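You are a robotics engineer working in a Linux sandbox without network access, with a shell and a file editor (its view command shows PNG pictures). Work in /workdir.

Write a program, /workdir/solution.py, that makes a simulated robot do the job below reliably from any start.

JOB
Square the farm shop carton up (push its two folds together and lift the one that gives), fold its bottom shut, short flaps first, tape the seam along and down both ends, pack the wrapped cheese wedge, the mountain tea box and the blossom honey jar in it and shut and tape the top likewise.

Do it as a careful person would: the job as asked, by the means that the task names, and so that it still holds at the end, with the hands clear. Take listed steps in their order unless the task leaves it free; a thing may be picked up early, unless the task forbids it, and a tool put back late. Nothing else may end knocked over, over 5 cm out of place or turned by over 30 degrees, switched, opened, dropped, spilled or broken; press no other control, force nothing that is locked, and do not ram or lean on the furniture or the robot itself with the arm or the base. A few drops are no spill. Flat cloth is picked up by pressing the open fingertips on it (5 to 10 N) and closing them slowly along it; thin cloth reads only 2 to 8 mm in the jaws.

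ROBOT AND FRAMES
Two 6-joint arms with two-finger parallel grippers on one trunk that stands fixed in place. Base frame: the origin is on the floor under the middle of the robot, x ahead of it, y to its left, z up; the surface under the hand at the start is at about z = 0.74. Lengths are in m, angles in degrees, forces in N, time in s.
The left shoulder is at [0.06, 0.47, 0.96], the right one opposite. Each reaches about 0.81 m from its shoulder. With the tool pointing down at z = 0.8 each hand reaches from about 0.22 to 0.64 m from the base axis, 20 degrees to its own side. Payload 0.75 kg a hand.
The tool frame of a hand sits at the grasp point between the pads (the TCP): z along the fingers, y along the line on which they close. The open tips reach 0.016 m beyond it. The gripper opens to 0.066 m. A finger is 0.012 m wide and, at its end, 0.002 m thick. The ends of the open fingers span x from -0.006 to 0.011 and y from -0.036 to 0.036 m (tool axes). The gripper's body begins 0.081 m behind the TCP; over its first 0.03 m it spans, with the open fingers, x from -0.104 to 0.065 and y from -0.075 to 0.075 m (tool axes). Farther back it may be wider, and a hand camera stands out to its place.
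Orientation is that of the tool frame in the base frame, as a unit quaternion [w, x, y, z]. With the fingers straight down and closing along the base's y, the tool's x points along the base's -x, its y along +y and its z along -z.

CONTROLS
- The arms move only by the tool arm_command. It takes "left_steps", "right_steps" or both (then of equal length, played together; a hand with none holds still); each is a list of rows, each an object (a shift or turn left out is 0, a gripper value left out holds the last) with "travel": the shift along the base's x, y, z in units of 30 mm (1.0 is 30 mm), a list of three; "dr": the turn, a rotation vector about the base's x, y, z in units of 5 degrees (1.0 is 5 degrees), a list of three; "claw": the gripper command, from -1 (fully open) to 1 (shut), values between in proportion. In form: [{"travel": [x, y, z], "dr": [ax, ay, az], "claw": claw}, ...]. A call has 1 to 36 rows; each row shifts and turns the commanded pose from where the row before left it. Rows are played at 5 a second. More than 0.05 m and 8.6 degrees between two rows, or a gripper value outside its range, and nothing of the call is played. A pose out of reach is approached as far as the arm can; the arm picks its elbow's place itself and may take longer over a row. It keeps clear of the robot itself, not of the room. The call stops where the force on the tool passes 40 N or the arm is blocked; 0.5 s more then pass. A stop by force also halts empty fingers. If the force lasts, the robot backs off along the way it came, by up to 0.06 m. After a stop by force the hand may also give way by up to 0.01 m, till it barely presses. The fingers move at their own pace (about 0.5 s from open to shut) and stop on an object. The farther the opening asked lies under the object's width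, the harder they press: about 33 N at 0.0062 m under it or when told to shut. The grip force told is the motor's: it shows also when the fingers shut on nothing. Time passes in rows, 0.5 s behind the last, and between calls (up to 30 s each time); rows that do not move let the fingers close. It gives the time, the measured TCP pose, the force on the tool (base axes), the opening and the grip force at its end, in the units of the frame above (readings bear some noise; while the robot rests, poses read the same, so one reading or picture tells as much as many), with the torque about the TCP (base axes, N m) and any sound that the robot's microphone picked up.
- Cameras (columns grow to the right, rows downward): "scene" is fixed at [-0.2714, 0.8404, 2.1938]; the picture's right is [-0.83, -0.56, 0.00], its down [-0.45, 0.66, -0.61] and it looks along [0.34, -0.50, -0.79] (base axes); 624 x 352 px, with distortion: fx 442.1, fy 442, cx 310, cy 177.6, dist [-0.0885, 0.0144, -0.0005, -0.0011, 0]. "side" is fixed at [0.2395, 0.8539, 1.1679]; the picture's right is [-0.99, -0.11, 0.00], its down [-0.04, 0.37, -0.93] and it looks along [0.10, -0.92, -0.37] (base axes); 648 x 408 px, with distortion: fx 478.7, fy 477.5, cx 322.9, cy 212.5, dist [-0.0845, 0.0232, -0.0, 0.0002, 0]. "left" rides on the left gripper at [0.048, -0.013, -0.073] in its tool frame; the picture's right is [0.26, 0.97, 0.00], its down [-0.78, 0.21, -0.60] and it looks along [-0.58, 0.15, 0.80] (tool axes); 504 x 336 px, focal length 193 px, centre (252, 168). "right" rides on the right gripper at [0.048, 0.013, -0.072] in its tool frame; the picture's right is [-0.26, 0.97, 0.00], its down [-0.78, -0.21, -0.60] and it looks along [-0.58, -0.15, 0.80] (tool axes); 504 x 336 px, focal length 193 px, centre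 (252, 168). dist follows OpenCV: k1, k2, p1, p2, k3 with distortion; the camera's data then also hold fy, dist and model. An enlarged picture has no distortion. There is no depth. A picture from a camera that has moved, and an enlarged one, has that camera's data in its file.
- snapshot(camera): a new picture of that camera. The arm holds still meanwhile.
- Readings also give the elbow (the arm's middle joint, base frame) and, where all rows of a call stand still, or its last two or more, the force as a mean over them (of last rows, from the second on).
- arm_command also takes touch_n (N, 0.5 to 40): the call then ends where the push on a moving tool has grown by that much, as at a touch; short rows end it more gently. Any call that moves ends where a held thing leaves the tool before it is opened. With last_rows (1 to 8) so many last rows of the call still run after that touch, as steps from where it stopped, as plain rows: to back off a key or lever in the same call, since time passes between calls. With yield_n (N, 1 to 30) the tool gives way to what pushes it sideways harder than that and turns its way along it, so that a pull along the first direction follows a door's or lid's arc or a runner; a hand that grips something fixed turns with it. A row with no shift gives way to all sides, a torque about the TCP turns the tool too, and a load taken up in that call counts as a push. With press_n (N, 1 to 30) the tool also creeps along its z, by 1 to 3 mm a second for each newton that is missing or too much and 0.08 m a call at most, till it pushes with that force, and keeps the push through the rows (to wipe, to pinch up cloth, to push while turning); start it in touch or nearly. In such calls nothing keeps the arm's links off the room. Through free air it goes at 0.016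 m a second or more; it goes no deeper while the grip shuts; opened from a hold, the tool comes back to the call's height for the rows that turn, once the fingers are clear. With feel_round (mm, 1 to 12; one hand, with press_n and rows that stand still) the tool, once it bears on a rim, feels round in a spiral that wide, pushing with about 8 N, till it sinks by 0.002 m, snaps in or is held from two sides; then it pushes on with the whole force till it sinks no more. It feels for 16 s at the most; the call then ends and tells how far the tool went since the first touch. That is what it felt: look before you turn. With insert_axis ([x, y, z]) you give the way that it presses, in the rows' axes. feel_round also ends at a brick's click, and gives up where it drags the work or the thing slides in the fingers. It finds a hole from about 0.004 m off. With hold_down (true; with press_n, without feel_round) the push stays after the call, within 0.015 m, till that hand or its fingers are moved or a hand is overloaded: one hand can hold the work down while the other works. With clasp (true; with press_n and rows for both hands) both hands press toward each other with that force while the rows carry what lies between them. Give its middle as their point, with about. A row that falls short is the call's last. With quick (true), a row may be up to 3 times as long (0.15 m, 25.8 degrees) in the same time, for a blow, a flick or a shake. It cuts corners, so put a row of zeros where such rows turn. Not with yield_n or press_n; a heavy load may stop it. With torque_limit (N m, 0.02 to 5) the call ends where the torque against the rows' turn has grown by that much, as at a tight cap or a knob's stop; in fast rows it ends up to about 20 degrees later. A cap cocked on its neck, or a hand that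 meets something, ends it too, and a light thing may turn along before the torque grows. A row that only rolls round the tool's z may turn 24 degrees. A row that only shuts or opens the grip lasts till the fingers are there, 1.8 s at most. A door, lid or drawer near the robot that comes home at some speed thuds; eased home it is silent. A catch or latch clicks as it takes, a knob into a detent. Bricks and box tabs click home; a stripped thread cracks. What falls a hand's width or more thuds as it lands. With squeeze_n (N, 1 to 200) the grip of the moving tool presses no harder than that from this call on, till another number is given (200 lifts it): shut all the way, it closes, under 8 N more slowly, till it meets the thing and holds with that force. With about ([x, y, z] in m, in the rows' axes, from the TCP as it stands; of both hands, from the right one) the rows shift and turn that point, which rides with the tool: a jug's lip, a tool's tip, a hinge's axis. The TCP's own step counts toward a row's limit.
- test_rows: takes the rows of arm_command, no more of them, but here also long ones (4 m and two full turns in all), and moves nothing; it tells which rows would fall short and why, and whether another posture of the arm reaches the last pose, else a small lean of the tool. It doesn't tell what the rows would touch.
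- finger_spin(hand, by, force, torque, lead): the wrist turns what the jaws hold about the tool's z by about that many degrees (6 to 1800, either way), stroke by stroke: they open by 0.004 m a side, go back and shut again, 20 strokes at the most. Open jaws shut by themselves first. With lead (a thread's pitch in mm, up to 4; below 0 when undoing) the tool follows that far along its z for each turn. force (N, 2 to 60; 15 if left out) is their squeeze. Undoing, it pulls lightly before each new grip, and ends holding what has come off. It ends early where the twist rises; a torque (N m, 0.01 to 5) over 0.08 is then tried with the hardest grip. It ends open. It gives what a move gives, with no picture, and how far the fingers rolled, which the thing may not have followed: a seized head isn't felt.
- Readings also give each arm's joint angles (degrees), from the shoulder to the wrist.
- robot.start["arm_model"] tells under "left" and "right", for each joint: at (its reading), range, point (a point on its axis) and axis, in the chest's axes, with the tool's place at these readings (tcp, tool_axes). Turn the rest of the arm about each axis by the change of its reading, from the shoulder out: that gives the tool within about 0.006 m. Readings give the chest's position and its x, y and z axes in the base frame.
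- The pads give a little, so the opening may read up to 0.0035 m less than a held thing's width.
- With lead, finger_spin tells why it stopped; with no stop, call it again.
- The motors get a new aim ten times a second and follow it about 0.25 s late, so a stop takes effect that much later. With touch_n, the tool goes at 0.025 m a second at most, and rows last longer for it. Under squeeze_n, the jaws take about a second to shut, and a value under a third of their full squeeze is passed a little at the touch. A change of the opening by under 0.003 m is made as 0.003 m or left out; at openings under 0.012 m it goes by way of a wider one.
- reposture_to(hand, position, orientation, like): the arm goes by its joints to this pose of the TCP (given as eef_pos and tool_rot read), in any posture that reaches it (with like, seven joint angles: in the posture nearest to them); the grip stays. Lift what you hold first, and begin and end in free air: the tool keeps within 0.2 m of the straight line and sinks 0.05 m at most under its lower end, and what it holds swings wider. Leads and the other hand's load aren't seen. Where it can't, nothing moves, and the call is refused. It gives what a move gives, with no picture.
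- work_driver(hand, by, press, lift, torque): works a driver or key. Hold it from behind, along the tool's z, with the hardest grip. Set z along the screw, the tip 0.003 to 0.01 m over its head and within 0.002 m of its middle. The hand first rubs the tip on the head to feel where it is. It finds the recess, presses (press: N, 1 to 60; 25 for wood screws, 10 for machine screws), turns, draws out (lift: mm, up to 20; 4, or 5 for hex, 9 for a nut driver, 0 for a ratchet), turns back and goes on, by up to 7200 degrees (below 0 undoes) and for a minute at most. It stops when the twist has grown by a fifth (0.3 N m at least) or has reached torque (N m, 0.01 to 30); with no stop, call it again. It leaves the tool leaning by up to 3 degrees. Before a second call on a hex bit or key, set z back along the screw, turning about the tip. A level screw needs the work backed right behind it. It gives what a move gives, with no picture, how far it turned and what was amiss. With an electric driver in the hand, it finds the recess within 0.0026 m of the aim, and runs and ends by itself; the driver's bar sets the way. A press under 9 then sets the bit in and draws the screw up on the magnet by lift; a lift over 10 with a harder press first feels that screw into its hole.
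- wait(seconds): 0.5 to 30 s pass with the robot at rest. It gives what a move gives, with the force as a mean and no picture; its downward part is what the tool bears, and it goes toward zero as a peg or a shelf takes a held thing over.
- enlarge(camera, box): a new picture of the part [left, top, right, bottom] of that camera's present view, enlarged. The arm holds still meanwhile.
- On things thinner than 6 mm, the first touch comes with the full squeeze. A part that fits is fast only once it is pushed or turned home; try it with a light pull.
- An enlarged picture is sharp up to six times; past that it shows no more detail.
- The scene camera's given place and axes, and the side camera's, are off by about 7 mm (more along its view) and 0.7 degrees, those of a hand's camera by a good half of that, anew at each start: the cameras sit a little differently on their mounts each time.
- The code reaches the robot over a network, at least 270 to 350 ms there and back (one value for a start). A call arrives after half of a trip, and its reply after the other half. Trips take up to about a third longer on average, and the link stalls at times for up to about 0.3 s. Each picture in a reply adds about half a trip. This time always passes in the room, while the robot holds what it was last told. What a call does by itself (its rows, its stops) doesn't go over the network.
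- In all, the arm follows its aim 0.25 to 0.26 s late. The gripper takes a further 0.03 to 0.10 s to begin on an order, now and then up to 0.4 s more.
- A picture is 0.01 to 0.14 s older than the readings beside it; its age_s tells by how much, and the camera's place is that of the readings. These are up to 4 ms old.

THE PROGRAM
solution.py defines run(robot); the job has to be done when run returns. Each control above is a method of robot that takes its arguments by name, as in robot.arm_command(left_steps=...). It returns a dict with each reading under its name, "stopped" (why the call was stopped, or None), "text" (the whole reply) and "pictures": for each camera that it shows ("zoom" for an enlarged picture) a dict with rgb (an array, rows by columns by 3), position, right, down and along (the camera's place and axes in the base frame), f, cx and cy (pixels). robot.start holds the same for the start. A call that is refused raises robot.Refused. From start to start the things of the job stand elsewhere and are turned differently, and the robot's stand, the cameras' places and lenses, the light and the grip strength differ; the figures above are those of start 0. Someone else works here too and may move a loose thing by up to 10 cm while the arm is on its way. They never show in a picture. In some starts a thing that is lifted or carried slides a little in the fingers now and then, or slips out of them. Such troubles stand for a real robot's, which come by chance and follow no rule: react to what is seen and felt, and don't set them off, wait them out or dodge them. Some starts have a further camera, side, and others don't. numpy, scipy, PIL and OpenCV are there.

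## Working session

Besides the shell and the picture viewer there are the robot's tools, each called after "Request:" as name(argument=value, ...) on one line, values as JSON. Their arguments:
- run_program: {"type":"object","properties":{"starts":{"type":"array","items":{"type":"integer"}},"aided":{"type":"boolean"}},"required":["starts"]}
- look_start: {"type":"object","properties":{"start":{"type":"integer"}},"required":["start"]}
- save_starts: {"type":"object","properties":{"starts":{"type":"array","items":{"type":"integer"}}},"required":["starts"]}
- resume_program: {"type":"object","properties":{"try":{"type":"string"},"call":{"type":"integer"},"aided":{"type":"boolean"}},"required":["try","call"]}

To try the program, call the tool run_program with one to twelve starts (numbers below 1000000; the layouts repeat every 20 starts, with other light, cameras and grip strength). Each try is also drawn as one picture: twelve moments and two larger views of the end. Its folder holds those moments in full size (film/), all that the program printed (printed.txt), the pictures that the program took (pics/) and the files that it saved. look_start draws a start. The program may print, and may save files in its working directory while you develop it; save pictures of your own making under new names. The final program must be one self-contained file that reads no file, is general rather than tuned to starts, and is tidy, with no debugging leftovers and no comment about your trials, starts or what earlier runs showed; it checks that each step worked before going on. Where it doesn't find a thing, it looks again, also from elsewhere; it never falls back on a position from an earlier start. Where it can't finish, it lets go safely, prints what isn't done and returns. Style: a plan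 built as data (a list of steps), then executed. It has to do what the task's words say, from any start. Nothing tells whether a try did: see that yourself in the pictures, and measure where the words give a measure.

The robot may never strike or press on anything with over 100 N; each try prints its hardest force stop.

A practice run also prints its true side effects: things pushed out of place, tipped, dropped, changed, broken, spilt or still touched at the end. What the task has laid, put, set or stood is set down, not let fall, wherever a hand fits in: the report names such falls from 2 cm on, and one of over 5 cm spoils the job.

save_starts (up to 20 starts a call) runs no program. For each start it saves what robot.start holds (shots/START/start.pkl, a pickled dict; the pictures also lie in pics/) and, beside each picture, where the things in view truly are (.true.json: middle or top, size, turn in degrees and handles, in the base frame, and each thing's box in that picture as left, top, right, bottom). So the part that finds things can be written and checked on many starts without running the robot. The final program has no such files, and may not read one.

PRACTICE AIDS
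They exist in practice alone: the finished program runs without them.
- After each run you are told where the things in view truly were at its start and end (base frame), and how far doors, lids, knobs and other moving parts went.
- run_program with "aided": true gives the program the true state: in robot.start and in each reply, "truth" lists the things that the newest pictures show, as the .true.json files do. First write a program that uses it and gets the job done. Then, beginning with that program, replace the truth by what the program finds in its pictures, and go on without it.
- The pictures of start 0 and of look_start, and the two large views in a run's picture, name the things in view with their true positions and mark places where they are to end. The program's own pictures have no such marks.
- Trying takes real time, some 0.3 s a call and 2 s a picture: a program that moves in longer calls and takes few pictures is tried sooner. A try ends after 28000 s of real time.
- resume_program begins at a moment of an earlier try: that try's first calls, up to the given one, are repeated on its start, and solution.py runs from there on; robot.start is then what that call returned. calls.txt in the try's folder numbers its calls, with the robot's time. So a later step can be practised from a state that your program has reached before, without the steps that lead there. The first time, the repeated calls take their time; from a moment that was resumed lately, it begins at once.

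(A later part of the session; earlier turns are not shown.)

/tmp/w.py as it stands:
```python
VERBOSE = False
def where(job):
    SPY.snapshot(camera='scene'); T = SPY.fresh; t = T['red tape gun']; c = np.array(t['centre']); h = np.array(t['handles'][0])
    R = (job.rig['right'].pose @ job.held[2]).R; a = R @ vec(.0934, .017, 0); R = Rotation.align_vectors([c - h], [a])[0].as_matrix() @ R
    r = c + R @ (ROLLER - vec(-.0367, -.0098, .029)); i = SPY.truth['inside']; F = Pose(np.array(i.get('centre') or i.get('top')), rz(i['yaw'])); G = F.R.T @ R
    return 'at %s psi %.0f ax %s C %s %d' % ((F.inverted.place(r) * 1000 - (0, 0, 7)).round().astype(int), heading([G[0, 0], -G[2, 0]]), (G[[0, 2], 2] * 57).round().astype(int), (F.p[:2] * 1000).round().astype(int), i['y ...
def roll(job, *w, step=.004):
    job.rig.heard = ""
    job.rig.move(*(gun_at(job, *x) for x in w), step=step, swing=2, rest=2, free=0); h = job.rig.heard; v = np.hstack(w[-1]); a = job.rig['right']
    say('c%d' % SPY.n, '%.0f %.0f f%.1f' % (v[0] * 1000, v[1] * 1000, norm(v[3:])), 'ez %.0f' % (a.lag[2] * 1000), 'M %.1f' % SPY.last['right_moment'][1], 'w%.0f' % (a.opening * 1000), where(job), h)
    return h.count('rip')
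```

```bash
cd /workdir; cat x/w.py; cat src/z_dev.py
```

```text
def where(job):
    SPY.snapshot(camera='scene'); T = SPY.fresh; t = T['red tape gun']; c = np.array(t['centre']); h = np.array(t['handles'][0])
    R0 = (job.rig['right'].pose @ job.held.pose).R; a = R0 @ vec(.0934, .017, 0); R = Rotation.align_vectors([c - h], [a])[0].as_matrix() @ R0
    u = (c - h) / norm(c - h); R = min((turn(u * k) @ R for k in range(-25, 26)), key=lambda Q: abs(np.degrees(np.arccos(Q[2, 2])) - t['tilt']) + .1 * norm(turn_of(Q @ R.T)))
    r = c + R @ (ROLLER - vec(-.0367, -.0098, .029)); k = true_carton(T, True)
    if k is None: return '?'
    F = Pose(k[0], rz(wrap(heading(k[1][:, 0]), 180))); G = F.R.T @ R; I = lambda v: ' '.join('%.0f' % x for x in v)
    return '@%s p%.0f ax %s in %s C %s' % (I(F.inverted.place(r) * 1000 - (0, 0, 52.5)), heading([G[0, 0], -G[2, 0]]), I(G[[0, 2], 2] * 57), I(turn_of(R0.T @ R)), I([*((F.p - job.carton.p) @ F.R * 1000)[:2], wrap(heading(F.R[:, 0]) - heading(job.carton.R[:, 0]))]))
NROLL = [0]
def roll(job, *w, step=.004):
    global VERBOSE
    job.rig.heard = ""; VERBOSE = False
    job.rig.move(*(gun_at(job, *x) for x in w), step=step, swing=step * 500, rest=2, free=0); VERBOSE = True; h = re.findall('rip|snap', job.rig.heard); v = np.hstack(w[-1]); a = job.rig['right']
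    job.sounds += h
    NROLL[0] = 0 if h or len(w) > 1 else NROLL[0] + 1
    if len(v) > 3 or h:
        short = NROLL[0] % 3 and not (globals().get('WHERE', 1) == 2 and v[0] < -.115)
        if short: say('.', end='')
        else: say('c%d' % SPY.n, '%.0f %.0f %.0f f%.0f' % ((v[0] + job.nudge[0]) * 1000, job.nudge[1] * 1000, (v[1] + job.nudge[2]) * 1000, norm(v[3:])), 'e', *(gun_lag(job) * 1000).round().astype(int), 'M%.1f' % SPY.last['right_moment'][1], where(job) if globals().get('WHERE', 1) else '', ''.join(x[0].upper() for x in h))
    return h
# ======== development hook ========
import pickle, time, traceback
np.set_printoptions(precision=3, suppress=True, linewidth=200)
LOG = open('log.txt', 'w')
def say(*a, **k): print(*a, file=LOG, flush=True, **k)
class Spy:
    def __init__(s, rb, n):
        s.rb = rb; s.n = n; s.start = rb.start; s.Refused = rb.Refused; s.truth = {}; s.fresh = {}; s.last = rb.start; s.note(rb.start)
    def note(s, r):
        s.fresh = {t['name'].replace('farm shop carton ', ''): t for t in r.get('truth') or []}; s.truth.update(s.fresh)
    def __getattr__(s, k):
        def f(**kw):
            r = getattr(s.rb, k)(**kw); s.n += 1; s.last = r
            if k in ('snapshot', 'enlarge'): s.note(r)
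            t = {a: b for a, b in r.items() if not a.startswith(('left_', 'right_', 'chest', 'pictures', 'text', 'truth', 'clock', 'stopped')) and 'joints allow' not in a}
            if 'heard' in r.get('text', '') and 'heard' not in t: t['heard*'] = r['text'].partition('heard')[2][:60]
            if r.get('stopped') or (t and k not in ('snapshot', 'enlarge')): say('   c%d TEXT' % s.n, r.get('stopped'), str(t)[:260])
            return r
        return f
SPY = None; VIEWS = []; TAG = ['']; VERBOSE = globals().get('VERBOSE', True)
_move = Rig.move
def _logged_move(self, *ways, **k):
    try: return _move(self, *ways, **k)
    finally:
        if VERBOSE:
            for side in {s for w in ways for s in w}:
                a = self[side]; say(' c%d' % SPY.n, side[0], a.pose.p, 'e', (a.lag * 1000).round(1), turn_of(a.pose.R @ a.aim.R.T).round(1), 'F', np.round(SPY.last.get(side + '_wrist_force', 0)).astype(int), *(('M', np.round(SPY.last.get(side + '_moment', 0), 1)) if a.load[0] > .2 else ()), 'w', a.opening, 'q', a.joints.round().astype(int))
Rig.move = _logged_move
_look = Rig.look
def _logged_look(self, side):
    v = _look(self, side); pic = SPY.last['pictures'][side]; a = self[side]
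    rec = dict(n=SPY.n, tag=TAG[0], side=side, pic={k: x for k, x in pic.items() if k != 'rgb'}, png=cv2.imencode('.png', pic['rgb'])[1].tobytes(), truth=SPY.fresh, camera=(a.camera.p, a.camera.R), errors=a.errors.copy(), joints=a.joints, opening=a.opening)
    with open('views.pkl', 'ab') as f: pickle.dump(rec, f)
    return v
Rig.look = _logged_look
import copy
THINGS = {t.name: t for t in (CHEESE, TEA, JAR, GUN, FLAT_CARTON)}
def freeze(o):
    if isinstance(o, Thing): return ('@T', o.name)
    if isinstance(o, Pose): return ('@P', o.p.tolist(), o.R.tolist(), o.opening, np.asarray(o.push).tolist())
    if isinstance(o, np.ndarray): return ('@A', o.tolist())
    if isinstance(o, np.generic): return o.item()
    if isinstance(o, (Job, Rig, Arm, Held)): return ('@O', type(o).__name__, freeze({k: v for k, v in o.__dict__.items() if k != 'robot'}))
    if isinstance(o, dict): return {freeze(k): freeze(v) for k, v in o.items()}
    if isinstance(o, (list, tuple)): return type(o)(freeze(v) for v in o)
    return o
def thaw(o):
    if isinstance(o, tuple) and o and isinstance(o[0], str) and o[0][:1] == '@':
        if o[0] == '@T': return THINGS[o[1]]
        if o[0] == '@P': return Pose(np.array(o[1]), np.array(o[2]), o[3], np.array(o[4]))
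        if o[0] == '@A': return np.array(o[1])
        x = object.__new__(globals()[o[1]]); x.__dict__.update(thaw(o[2])); return x
    if isinstance(o, dict): return {thaw(k): thaw(v) for k, v in o.items()}
    if isinstance(o, (list, tuple)): return type(o)(thaw(v) for v in o)
    return o
def true_carton(T, raw=False):
    if not any(k.endswith('wall') and 'now' in t for k, t in T.items()): return None
    th = [180 - t['now'] if k == 'back wall' else t['now'] for k, t in T.items() if k.endswith('wall') and 'now' in t][0]
    e = vec(-cos(th), sin(th), 0); m = vec(sin(th), cos(th), 0)
    W = {'front': -.075 * e - .0015 * Y, 'back': .075 * e + .0015 * Y, 'left': .11 * X + .0015 * m, 'right': -.11 * X - .0015 * m}; P = []; Q = []
    for k, t in T.items():
        w = k.split()
        if w[0] not in W: continue
        if w[1] == 'wall': P.append(W[w[0]]); Q.append(t['centre'])
        else: P.append(W[w[0]] + Z * (.051 if w[0] in ('front', 'back') else .047) * (1 if w[1] == 'top' else -1)); Q.append(t['pivot'])
    if len(P) < 3: return None
    P = np.array(P); Q = np.array(Q); R = Rotation.align_vectors(Q - Q.mean(0), P - P.mean(0))[0].as_matrix(); c = Q.mean(0) - R @ P.mean(0)
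    if raw: return c, R
    return '%s hd %.1f Zz %.2f th %.0f ' % (c, wrap(heading(R[:, 0]), 180), R[2, 2], th) + ' '.join('%s=%.0f' % (''.join(w[0] for w in n.split()), t['now']) for n, t in sorted(T.items()) if n.endswith('flap') and abs(t['now']) > 1.5)
def _wrap(name, after):
    f = globals()[name]
    def g(*a, **k):
        r = f(*a, **k); after(r, *a, **k); return r
    globals()[name] = g
def _watched(r, *a, **k):
    T = {}
    for v in r: T.update(v.truth)
    say('   TRUE c%d' % SPY.n, true_carton(T))
def _searched(r, views, thing, *a):
    t = [v for k, v in views[0].truth.items() if k.endswith(thing.name)]
    say('   search c%d' % SPY.n, thing.name, r, 'true', t and (t[0]['centre'], t[0]['yaw'], t[0].get('tilt')))
def _held(r, job):
    h = job.held; g = h.pose; a = job.rig[h.side]; fit = max(FITS[-3:], key=lambda f: f.matched.sum()); t = [v for k, v in SPY.fresh.items() if k.endswith(h.thing.name)]; G = a.pose @ g
    mid = vec(-.0367, -.0098, .029) if h.thing is GUN else Z * h.thing.room[2] / 2
    say('   HELD c%d' % SPY.n, h.thing.name, (fit.values * (1, 1000, 1000, 1000)).round(), 'sup %.2f' % fit.support, 'err mm', t and ((G.place(mid) - t[0]['centre']) * 1000).round())
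FITS = []
_wrap('watch', _watched); _wrap('search', _searched); _wrap('measure_held', _held)
_wrap('is_packed', lambda r, job, t: say('   packed', t.name, r, job.colour_inside[t]))
_wrap('bare_spots', lambda r, job, side, spots, n: say('   bare', n, r))
_wrap('fit_outline', lambda r, *a, **k: FITS.append(r))
_wrap('fit_carton', lambda r, *a: say('   carton', r, 'support', [round(float(f.support), 2) for f in FITS if f.values is r]))
_wrap('calibrate', lambda r, rig, *a: say('   cal', r.values[:3], 'support %.2f' % r.support, (r.matched / (r.in_sight + 10)).round(1), '\n    ', rig['left'].errors[:6].round(1), rig['right'].errors[:6].round(1)))
_wrap('roll', lambda r, job, *w, **k: say('   roll', [np.round(np.hstack(x), 3).tolist() for x in w[-1:]], job.rig.heard))
_look2 = Rig.look
def _look3(self, side):
    v = _look2(self, side); v.truth = SPY.fresh; return v
Rig.look = _look3
class Stop(BaseException): pass
_run = run; _Job = Job; _print = print
def run(robot):
    global SPY
    first, last = 0, globals().get('LAST', 99); hist = {}
    if 'RESUME' in globals():
        first, n, state = RESUME; SPY = Spy(robot, n); job = thaw(state); job.rig.robot = SPY; job.__dict__.setdefault('sounds', []); job.__dict__.setdefault('gun_left', None)
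    else: SPY = Spy(robot, 0); job = Job(SPY)
    skip = [first]
    def logged(k, step, action):
        def f(job):
            if k < skip[0]: return
            skip[0] = 0
            if k not in hist: hist[k] = (SPY.n, freeze(job)); pickle.dump(hist, open('state.pkl', 'wb'))
            if k > last: raise Stop
            say('== %d %s (call %d)' % (k, step.name, SPY.n)); TAG[0] = k
            try: action(job)
            except Failed as e:
                say('   FAILED c%d' % SPY.n, e, [f.name + ':%d' % f.lineno for f in traceback.extract_tb(e.__traceback__)][1:4])
                if globals().get('HALT'): raise Stop
                raise
        return f
    for k, step in enumerate(PLAN): step.action = logged(k, step, step.action)
    try:
        _Job.__init__ = lambda self, r: self.__dict__.update(job.__dict__)
        _run(SPY)
    except Stop: pass
    except Exception as e: say(traceback.format_exc()); print('CRASH', repr(e))
    print('calls', SPY.n)
CAMS = {}
def zoom(point, half, tag, cam='scene'):
    if cam not in CAMS: CAMS[cam] = SPY.snapshot(camera=cam)['pictures'][cam]
    p = CAMS[cam]; d = np.asarray(point) - p['position']; z = d @ p['along']; u = p['cx'] + p['f'] * (d @ p['right']) / z; v = p['cy'] + p['f'] * (d @ p['down']) / z; r = p['f'] * half / z
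    h, w = p['rgb'].shape[:2]
    im = SPY.enlarge(camera=cam, box=[int(max(u - r * 1.3, 0)), int(max(v - r, 0)), int(min(u + r * 1.3, w)), int(min(v + r, h))])['pictures']['zoom']['rgb']
    cv2.imwrite('z%03d_%s.png' % (SPY.n, tag), im[:, :, ::-1])
```

```bash
cd /workdir; cat src/d3_carton.py src/d4_flaps.py
```

```text
# ---------------------------------------------------------------------------------------------
# Steps: squaring the carton and turning it
# ---------------------------------------------------------------------------------------------

END, FLANK = 0.113, 0.078               # from the squared carton's middle to its walls' outer faces


def centre_carton(job):
    """Slides the flat carton between the arms with the fingertips on its top."""
    rig = job.rig

    def pins(place, lift):
        return {side: table_frame(place) @ tips_at((0.02, along, 0.011 + lift),
                                                   rz(-place[2]) @ leaning(-55 * SIDES[side], 18, -20 * SIDES[side]),
                                                   opening=0) for side, along in holds.items()}

    job.places.pop(FLAT_CARTON, None)
    depth = 0.002
    for _ in range(7):
        place = job.lying[:3]
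        if norm((place - SQUARING_PLACE)[:2]) < 0.012 and abs(place[2]) < 4 or job.lying[3] > 15:
            return
        holds = {"left": 0.12, "right": -0.1}
        if not reachable("left", pins(place, 0)["left"], pins(place, 0.05)["left"]):
            holds = {"right": 0.12}
        rig.travel({**PARK, **pins(place, 0.05)}, above=CARRYING)
        rig.move(pins(place, 0.012), rest=2)
        path = [place + (SQUARING_PLACE - place) * (min(2 * share, 1), share, share) for share in np.linspace(0, 1, 7)]
        pressed = [{side: pose.but(push=Z * -4) for side, pose in pins(stop, -depth).items()} for stop in path]
        if not rig.move(*pressed, step=0.008, rest=2, free=0, must=False):
            depth -= 0.006
        rig.move({side: rig[side].aim.but(push=np.zeros(3)) + Z * 0.05 for side in holds}, step=0.015, free=0)
        measure_lying(job)
        if norm(job.lying[:2] - place[:2]) < 0.006:
            depth += 0.003
    raise Failed("the flat carton could not be brought between the arms")


def square_carton(job):
    """Pushes the folds together and lifts the right one, which gives. The walls are bent well past
    square, since they spring back."""
    rig = job.rig

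    def stop(out, height, lean=24):
        return frame @ tips_at((0, LENGTH + out, height), leaning(-90, lean, 90), vec(0.008, 0, 0.016), opening=WIDE)

    def lifter(y, height):
        return frame @ tips_at((0, y, height), leaning(90, 12, 0), vec(0.0025, -WIDE / 2, 0.016), opening=WIDE)

    def arc(angle, out=0.0):
        lead = np.interp(angle, (10, 30, 60, 90, 104), (0.028, 0.008, 0.004, -0.003, -0.006))
        drop = np.interp(angle, (10, 45, 104), (0, 0.012, 0.006))
        return lifter(lead - (WIDTH + out) * cos(angle), 0.003 - drop + (WIDTH + out) * sin(angle))

    def presser(angle, lift, press=4, opening=0.03):
        """The fingertips on the upper wall, since the rear one would wedge in the closing fold."""
        lean = np.interp(angle, (106, 130), (-6, 10))
        point = (0, WIDE - opening / 2 - WIDTH * cos(angle),
                 2 * BOARD + WIDTH * sin(angle) + abs(sin(lean)) * opening / 2 + lift)
        return {"right": frame @ tips_at(point, leaning(90, lean, 0), opening=opening, push=Z * -press)}

    def both(angle):
        return {"left": stop(0.006, np.interp(angle, (20, 60), (0.0005, 0.007)), np.interp(angle, (20, 80), (24, 38))),
                "right": arc(angle)}

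    for attempt in range(4):
        corner = job.lying[3]
        frame = table_frame(job.lying) @ Pose(Y * (WIDTH * cos(corner) - LENGTH) / 2, np.eye(3))
        if corner < 15:
            rig.travel({"left": stop(0.006, 0.06), "right": lifter(-WIDTH - 0.015, 0.06)}, above=CARRYING)
            rig.move({"left": stop(0.006, 0.02), "right": lifter(-WIDTH - 0.01, 0.02)}, rest=2)
            rig.move({"left": stop(0.006, 0.01), "right": lifter(-WIDTH - 0.01, 0.008)}, step=0.005, rest=2)
            rig.move({"left": stop(0.006, 0.0005)}, step=0.005, free=0)
            push = 0.04 + 0.005 * attempt
            rig.move({"right": lifter(push - WIDTH, 0.008)}, step=0.006, rest=1, free=0)
            rig.move({"right": lifter(push - WIDTH, 0.03)}, step=0.005, rest=1, free=0)
            corner = 10
        else:
            rig.travel({"left": stop(0.05, 0.1), "right": arc(corner, 0.04) + frame.R @ Y * -0.02}, above=0.95)
            rig.move({"left": stop(0.015, 0.008), "right": arc(corner) + frame.R @ Y * -0.02}, step=0.015, rest=2)
            frame = table_frame(SQUARING_PLACE + Y * (WIDTH - LENGTH) / 2)
            rig.move({"left": stop(0.006, 0.008), "right": arc(corner) + Y * -0.01}, step=0.008, free=0)
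        rig.move(*(both(angle) for angle in np.r_[corner + 10:100:10, 104]), step=0.01, free=0)
        rig.move(*(presser(104, -0.004, opening=opening) for opening in np.linspace(WIDE, 0.03, 7)), swing=3, free=0)
        rig.move({"left": stop(0.02, 0.015, 38), **presser(106, -0.004)}, {"left": stop(0.14, 0.08)}, free=0)
        rig.move(*(presser(angle, -0.004) for angle in (115, 125, 137)), step=0.008, rest=8, free=0)
        rig.move(*(presser(angle, lift, 0) for angle, lift in ((125, 0.002), (110, 0.006), (95, 0.015), (90, 0.05))),
                 step=0.008, free=0)
        measure_lying(job)
        if job.lying[3] > 80:
            return
    raise Failed("the carton would not open out")


def clasp(middle, yaw, half, roll, offset, tilt=0, twists=(0, 0), force=0):
    """Both hands' poses with their open fingertips on two opposite walls, half apart from the
    middle and rolled about the line between them. Twisted against each other about that line,
    the hands do not let the carton swivel on one fingertip of each."""
    frame = Pose(middle, rz(yaw) @ ry(-roll))
    spot = TIP - X * 0.0055 * np.clip(tilt / 6, -1, 1)
    return {side: frame @ tips_at(offset + s * half * Y, ry(twist) @ np.array([Z, -s * X, -s * Y]).T @ ry(tilt), spot,
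                                  opening=WIDE, push=rz(yaw) @ Y * -s * force)
            for (side, s), twist in zip(SIDES.items(), twists)}


def stand_bottom_up(job):
    """Clasps the lying carton by its short walls and stands it on its top flaps."""
    if job.carton:
        measure_carton(job)
        return
    rig, middle, yaw = job.rig, lying_frame(*job.lying).p, job.lying[2]
    goal, tight = vec(0.39, -0.05, BOTTOM_UP), END - 0.009

    def hands(middle, yaw, half, roll):
        return clasp(middle, yaw, half, roll, vec(0.016, 0, 0.02))

    rig.travel(hands(middle + Z * 0.07, yaw, END + 0.06, 90), above=0.88)
    rig.move(hands(middle, yaw, END + 0.05, 90), hands(middle, yaw, END + 0.012, 90), rest=2)
    rig.move(hands(middle, yaw, END + 0.005, 90), step=0.005, rest=1)
    rig.move(hands(middle, yaw, tight, 90), step=0.004, rest=2, free=0)
    rig.move(hands(middle + Z * 0.03, yaw, tight, 90),
             *(hands(goal + Z * 0.0435, 0, tight, roll) for roll in range(90, -1, -10)), step=0.015, swing=6, free=0)
    rig.move(hands(goal, 0, tight, 0), hands(goal, 0, END + 0.01, 0), step=0.005, rest=1, free=0)
    rig.move(hands(goal + Z * 0.03, 0, END + 0.07, 0), step=0.015)
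    job.carton = Pose(goal, rz(90))
    measure_carton(job)


def turn_to_work_place(job):
    """Pinches the near long flap and turns the carton till its seam points away from the robot."""
    rig = job.rig
    pinch = Pose(vec(0, FLANK - BOARD / 2, LONG_HINGE + 0.02), rz(180) @ DOWN, 0.04)
    start = np.r_[job.carton.p[:2], 120 + wrap(heading(job.carton.R[:, 0]) - 120, 180)]
    goal = WORK_PLACE + Z * (WORK_YAW + 180)
    path = [table_frame(start + (goal - start) * share) @ (pinch + Z * (BOTTOM_UP - TABLE))
            for share in np.linspace(0, 1, 9)]
    rig.travel({"right": path[0] + Z * 0.09}, above=ALOFT)
    rig.move({"right": path[0]}, step=0.02, rest=2)
    if rig.grip("right", 0, 15) > 0.008:
        raise Failed("the carton's flap is not between the fingers")
    rig.move(*({"right": pose.but(opening=None)} for pose in path[1:]), swing=5, rest=2, free=0)
    rig.grip("right", 0.03)
    rig.move({"right": raised("right", path[-1].but(opening=None), ALOFT)}, step=0.02)
    job.carton = Pose(WORK_PLACE + Z * BOTTOM_UP, rz(WORK_YAW))
    measure_carton(job, (0, 95, 0, 95))


def turning_frame(x, y, yaw, roll):
    """The carton's frame as it rests on its top flaps, on an end or on its bottom."""
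    return Pose(vec(x, y, np.interp(roll, (0, 90, 180), (BOTTOM_UP, TABLE + END, UPRIGHT))), rz(yaw) @ ry(-roll))


def measure_turning(job):
    """The half-taped carton's place, and by how much it has been turned over: as far as intended,
    or half way."""
    guesses = [np.r_[job.carton.p[:2], heading(job.carton.R[:, 0]), roll]
               for roll in (0 if job.carton.p[2] > UPRIGHT else 180, 90)]
    *place, roll = fit_carton(watch(job.rig), lambda values: carton_parts(turning_frame(*values), 90, [90] * 4),
                              guesses, (0.03, 0.03, 10, 0.1))
    return *place, round(roll)


def turn_over(job, x, y, yaw, start):
    """Clasps the carton by its long walls, about its centre of mass, and turns it onto its bottom."""
    rig, middle = job.rig, turning_frame(x, y, yaw, start).p
    air, goal = vec(0.37, -0.05, 0.935), WORK_PLACE + Z * (UPRIGHT + 0.002)

    def hands(middle, yaw, gap, roll, tilt, force=0):
        return clasp(middle, yaw, FLANK + gap, roll, Z * -0.011, tilt, (-12, 33), force)

    def held(middle, yaw, roll, tilt):
        return hands(middle, yaw, -0.001, roll, tilt, 9)

    tilt = -16 * cos(start)
    rig.travel(hands(middle + Z * 0.06, yaw, 0.05, start, tilt * 1.25), above=0.9)
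    rig.move(hands(middle, yaw, 0.03, start, tilt), hands(middle, yaw, 0.01, start, tilt), rest=2)
    rig.move(hands(middle, yaw, 0.004, start, tilt), step=0.005, rest=1)
    rig.move(held(middle, yaw, start, tilt), step=0.001, rest=2, free=0)
    rig.move(held(middle + Z * 0.03, yaw, start, tilt * 0.7), *(held(air, 0, roll, 0) for roll in range(start, 181, 10)),
             held(goal + Z * 0.06, WORK_YAW, 180, 18), held(goal + Z * 0.02, WORK_YAW, 180, 18),
             step=0.015, swing=5, free=0)
    job.carton, job.flaps = Pose(WORK_PLACE + Z * UPRIGHT, rz(WORK_YAW)), (0, 0, 0, 0)
    rig.move(held(goal, WORK_YAW, 180, 18), hands(goal, WORK_YAW, 0.012, 180, 18), step=0.004, free=0)
    rig.move(hands(goal + Z * 0.03, WORK_YAW, 0.042, 180, 20), hands(goal + Z * 0.16, WORK_YAW, 0.052, 160, 10),
             step=0.02)


def turn_upright(job):
    for _ in range(4):
        x, y, yaw, roll = measure_turning(job)
        if roll == 180:
            job.carton = Pose(vec(x, y, UPRIGHT), rz(yaw))
            return
        turn_over(job, x, y, yaw, roll)
    raise Failed("the carton would not turn over")


# ---------------------------------------------------------------------------------------------
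# Steps: the flaps, and packing
# ---------------------------------------------------------------------------------------------

# The fingertips' way over a short flap: inward from its wall, up from its hinge, and their lean.
# The flaps spring back by over a third, so they are pushed far down into the carton.
BOTTOM_TUCK = [(-0.04, 0.08, 30), (-0.012, 0.06, 30), (0.012, 0.058, 30), (0.03, 0.052, 30), (0.05, 0.025, 25),
               (0.052, 0.003, 20), (0.043, -0.024, 15), (0.03, -0.038, 8), (0.02, -0.04, 0), (0.014, -0.04, -6)]
TOP_TUCK = [(-0.025, 0.11, 30), (-0.018, 0.06, 28), (0.01, 0.058, 25), (0.03, 0.052, 22), (0.05, 0.025, 18),
            (0.052, 0.003, 14), (0.046, -0.018, 10), (0.04, -0.03, 8), (0.032, -0.036, 6), (0.028, -0.039, 6)]

# A long flap's angle, and for each hand the distance from the hinge, the lean across the seam,
# the place along the seam and the lean along it.
CLOSING = vec((-60, 0.06, 35, 0, 0, 0.06, 45, 0, 0),
              (25, 0.064, 35, 0, 0, 0.064, 35, 0, 0),
              (60, 0.058, 35, 0, 0, 0.055, 38, 0, 0),
              (75, 0.056, 33, -0.02, 10, 0.05, 40, 0.02, 0),
              (90, 0.055, 25, -0.045, 20, 0.05, 40, 0.045, 0))
STRADDLE = 0.04                 # the left hand's opening, with a fingertip on either long flap


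def fold_short_flaps(job, way, ends, hand):
    """Folds both short flaps at once, so that their pushes cancel, and lets the creases set."""
    def hands(inward, up, lean):
        return {side: job.carton @ tips_at((end * (END - inward), 0, SHORT_HINGE + up), hand(end, lean), opening=0)
                for side, end in ends.items()}

    rig = job.rig
    rig.travel(hands(*way[0]), above=job.carton.p[2] + LONG_HINGE + FLAP + 0.015)
    rig.move(hands(*way[1]), rest=2)
    rig.move(*(hands(*stop) for stop in way[2:]), step=0.006, rest=2, free=0)
    rig.wait(15)
    depth = max(rig[side].pose.place(TIP)[2] for side in SIDES) - job.carton.p[2] - SHORT_HINGE
    rig.move(*(hands(*stop) for stop in way[-2:4:-1]), hands(0.045, 0.04, way[4][2]), hands(0.02, 0.1, 28),
             step=0.012, free=0)
    if depth > -0.012:
        raise Failed("the short flaps would not go down")


def fold_bottom_short_flaps(job):
    fold_short_flaps(job, BOTTOM_TUCK, {"left": 1, "right": -1}, lambda end, lean: leaning(90 + 90 * end, lean, -90))
    measure_carton(job, (0, 95, 0, 95))


def fold_top_short_flaps(job):
    fold_short_flaps(job, TOP_TUCK, {"left": -1, "right": 1}, lambda end, lean: leaning(90 * end, lean, 90 - 90 * end))
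    measure_carton(job, (job.flaps[0], 80, job.flaps[2], 80))


def by_long_flap(side, angle, radius, face=1):
    """Where fingertips touch a long flap's outer face, or its inner one, in the carton's frame."""
    return vec(0, SIDES[side] * (FLANK - BOARD / 2 - radius * sin(angle) + face * 0.005 * cos(angle)),
               LONG_HINGE + radius * cos(angle) + face * 0.003 * sin(angle))


def closing(job, side, angle, aside=0.0):
    """The pose in which a hand has pushed its long flap to an angle, at least so far along the seam."""
    columns = CLOSING.T[1:5] if side == "left" else CLOSING.T[5:]
    radius, lean, along, slant = (np.interp(angle, CLOSING[:, 0], column) for column in columns)
    point = by_long_flap(side, angle, radius) - X * SIDES[side] * max(abs(along), aside)
    if side == "left":
        return job.carton @ tips_at(point, rx(-lean) @ leaning(0, slant, 180 + max(50 - angle, 0) * 0.3),
                                    TIP - Y * STRADDLE / 2, opening=STRADDLE)
    return job.carton @ tips_at(point, leaning(90, lean, 90), opening=0)


def take_over_flaps(job):
    """The left hand sets a fingertip on each long flap, which frees the right hand."""
    def straddle(lean, along, slant, press):
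        return job.carton @ tips_at((along, STRADDLE / 2, LONG_HINGE), rx(-lean) @ leaning(0, slant, 180),
                                    TIP - Y * STRADDLE / 2, push=Z * -press)

    rig, right = job.rig, closing(job, "right", 90, 0.06)
    rig.move({"left": straddle(12, -0.06, 25, 2), "right": right}, {"left": straddle(0, -0.07, 30, 8)},
             step=0.006, swing=4, rest=2, free=0)
    rig.move({"right": right + Z * 0.02}, {"right": right.back(0.09) + Z * 0.03}, step=0.02)
    if rig["left"].lag[2] > 0.014:
        raise Failed("the long flaps would not shut")
    measure_carton(job, (90, 90, 90, 90), sides=["right"])


def fold_both_long_flaps(job):
    """Folds both long flaps at once, so that their pushes cancel."""
    rig = job.rig
    start = {side: closing(job, side, min(job.flaps[1 + s], 0) - 14) for side, s in SIDES.items()}
    rig.travel({side: pose.back(0.05) for side, pose in start.items()}, above=ALOFT)
    rig.move(start, step=0.015, rest=2)
    rig.move(*({side: closing(job, side, angle) for side in SIDES} for angle in (10, 25, 45, 60, 75, 90)),
             step=0.006, swing=4, rest=1, free=0)
    take_over_flaps(job)


def fold_top_long_flaps(job):
    """The goods keep the top's short flaps from taking a full set, so the left hand holds them
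    down till the right long flap covers them; then it folds its own."""
    def holder(height, lean):
        return job.carton @ tips_at((0, 0.035, LONG_HINGE + height), leaning(-90, lean, 90), opening=WIDE)

    def sweep(side, first, last, aside=0.0):
        angles = np.linspace(first, last, int(abs(last - first) / 15) + 2)
        rig.move(*({side: closing(job, side, angle, aside)} for angle in angles), step=0.006, swing=4, rest=1, free=0)

    if job.flaps[2] > 35:
        fold_both_long_flaps(job)
        return
    rig = job.rig
    start = {side: min(job.flaps[1 + s], 0) - 17 for side, s in SIDES.items()}
    rig.travel({"left": holder(0.09, 12), "right": closing(job, "right", start["right"]).back(0.06)}, above=0.93)
    rig.move({"left": holder(0.03, 8), "right": closing(job, "right", start["right"])}, step=0.015, rest=2)
    rig.move({"left": holder(-0.033, 8)}, step=0.006, rest=1, free=0)
    sweep("right", start["right"], 56)
    rig.move({"left": holder(0.02, 10)}, {"left": holder(0.1, 20) + job.carton.R @ Y * 0.03}, step=0.012, free=0)
    rig.travel({"left": closing(job, "left", start["left"], 0.04).back(0.06)}, above=0.93)
    sweep("right", 56, 90)
    rig.move({"left": closing(job, "left", start["left"], 0.04)}, step=0.015, rest=2)
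    sweep("left", start["left"], 90, 0.04)
    take_over_flaps(job)


def spread_long_flaps(job):
    """Bends the top's long flaps outward, to let a hand into the carton."""
    def hands(angle, radius):
        return {side: job.carton @ tips_at(by_long_flap(side, angle, radius, -1), leaning(-90 * s, 15, 90 * s),
                                           opening=WIDE) for side, s in SIDES.items()}

    rig = job.rig
    for _ in range(2):
        inside = max(job.flaps[0], job.flaps[2], 0)
        rig.travel(hands(inside + 5, 0.11), above=0.94)
        rig.move(hands(inside + 10, 0.1), hands(inside + 15, 0.06), rest=2)
        rig.move(*(hands(angle, 0.055) for angle in (-10, -30, -50, -65, -75)), step=0.006, rest=4, free=0)
        rig.move(*(hands(angle, 0.055) for angle in (-50, -30, -5)), hands(-5, 0.12), step=0.012, free=0)
        measure_carton(job, (-33, 0, -33, 0))
        if max(job.flaps[0], job.flaps[2]) < -15:
            return
    raise Failed("the top's long flaps would not stay spread")


def is_packed(job, thing):
    """Whether more of a thing's colour shows in the carton than before it was first fetched."""
    views = measure_carton(job)
    opening = job.carton.place(block([-LENGTH / 2, LENGTH / 2], [-WIDTH / 2, WIDTH / 2], [LONG_HINGE]))
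    pixels = sum((view.evidence(thing.parts[0][0])[view.cover([opening])] > 0).sum() for view in views)
    return pixels > job.colour_inside.setdefault(thing, pixels) + 200


def pack(job, thing, along, roll):
    """Sets one of the goods down across the carton. Near its ends the hand rolls to clear the flaps."""
    rig = job.rig
    if is_packed(job, thing):
        return
    if thing not in job.places:
        find(job, thing)
    for _ in range(5):
        set_aside(job, [thing])
        grip = packing_grip(job, thing, job.places[thing])
        if lift_good(job, "left", thing, grip):
            break
    else:
        raise Failed(f"the {thing.name} could not be picked up")
    rig.move({"left": raised("left", rig["left"].aim, headroom(job))})
    floor = vec(along, -0.003, BOARD * 2 - LONG_HINGE)
    across = rz(-90 - heading(-grip.R[:, 0]))
    lowered = Pose(floor + Z * thing.room[1] * abs(sin(roll)), ry(-roll) @ across)

    def hand(height):
        way = vec(-along * np.clip(height * 2.7, 0, 0.42), 0, height)
        return job.carton @ (lowered + way) @ in_hand.inverted

    in_hand = job.held.pose
    rig.travel({"left": hand(0.18)}, above=0.95)
    measure_held(job)
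    in_hand = job.held.pose
    if norm(turn_of(in_hand.R @ grip.R)) > 15:
        raise Failed(f"the {thing.name} has turned in the fingers")
    rig.move({"left": hand(0.08)}, {"left": hand(0.02)}, step=0.012, rest=1)
    rig.move({"left": hand(0)}, step=0.005, rest=2, free=0)
    let_go(job)
    rig.move({"left": hand(0.015).back(0.02)}, {"left": hand(0.08)}, {"left": hand(0.18)}, step=0.015, free=0)
    if not is_packed(job, thing):
        raise Failed(f"the {thing.name} is not in the carton")
```

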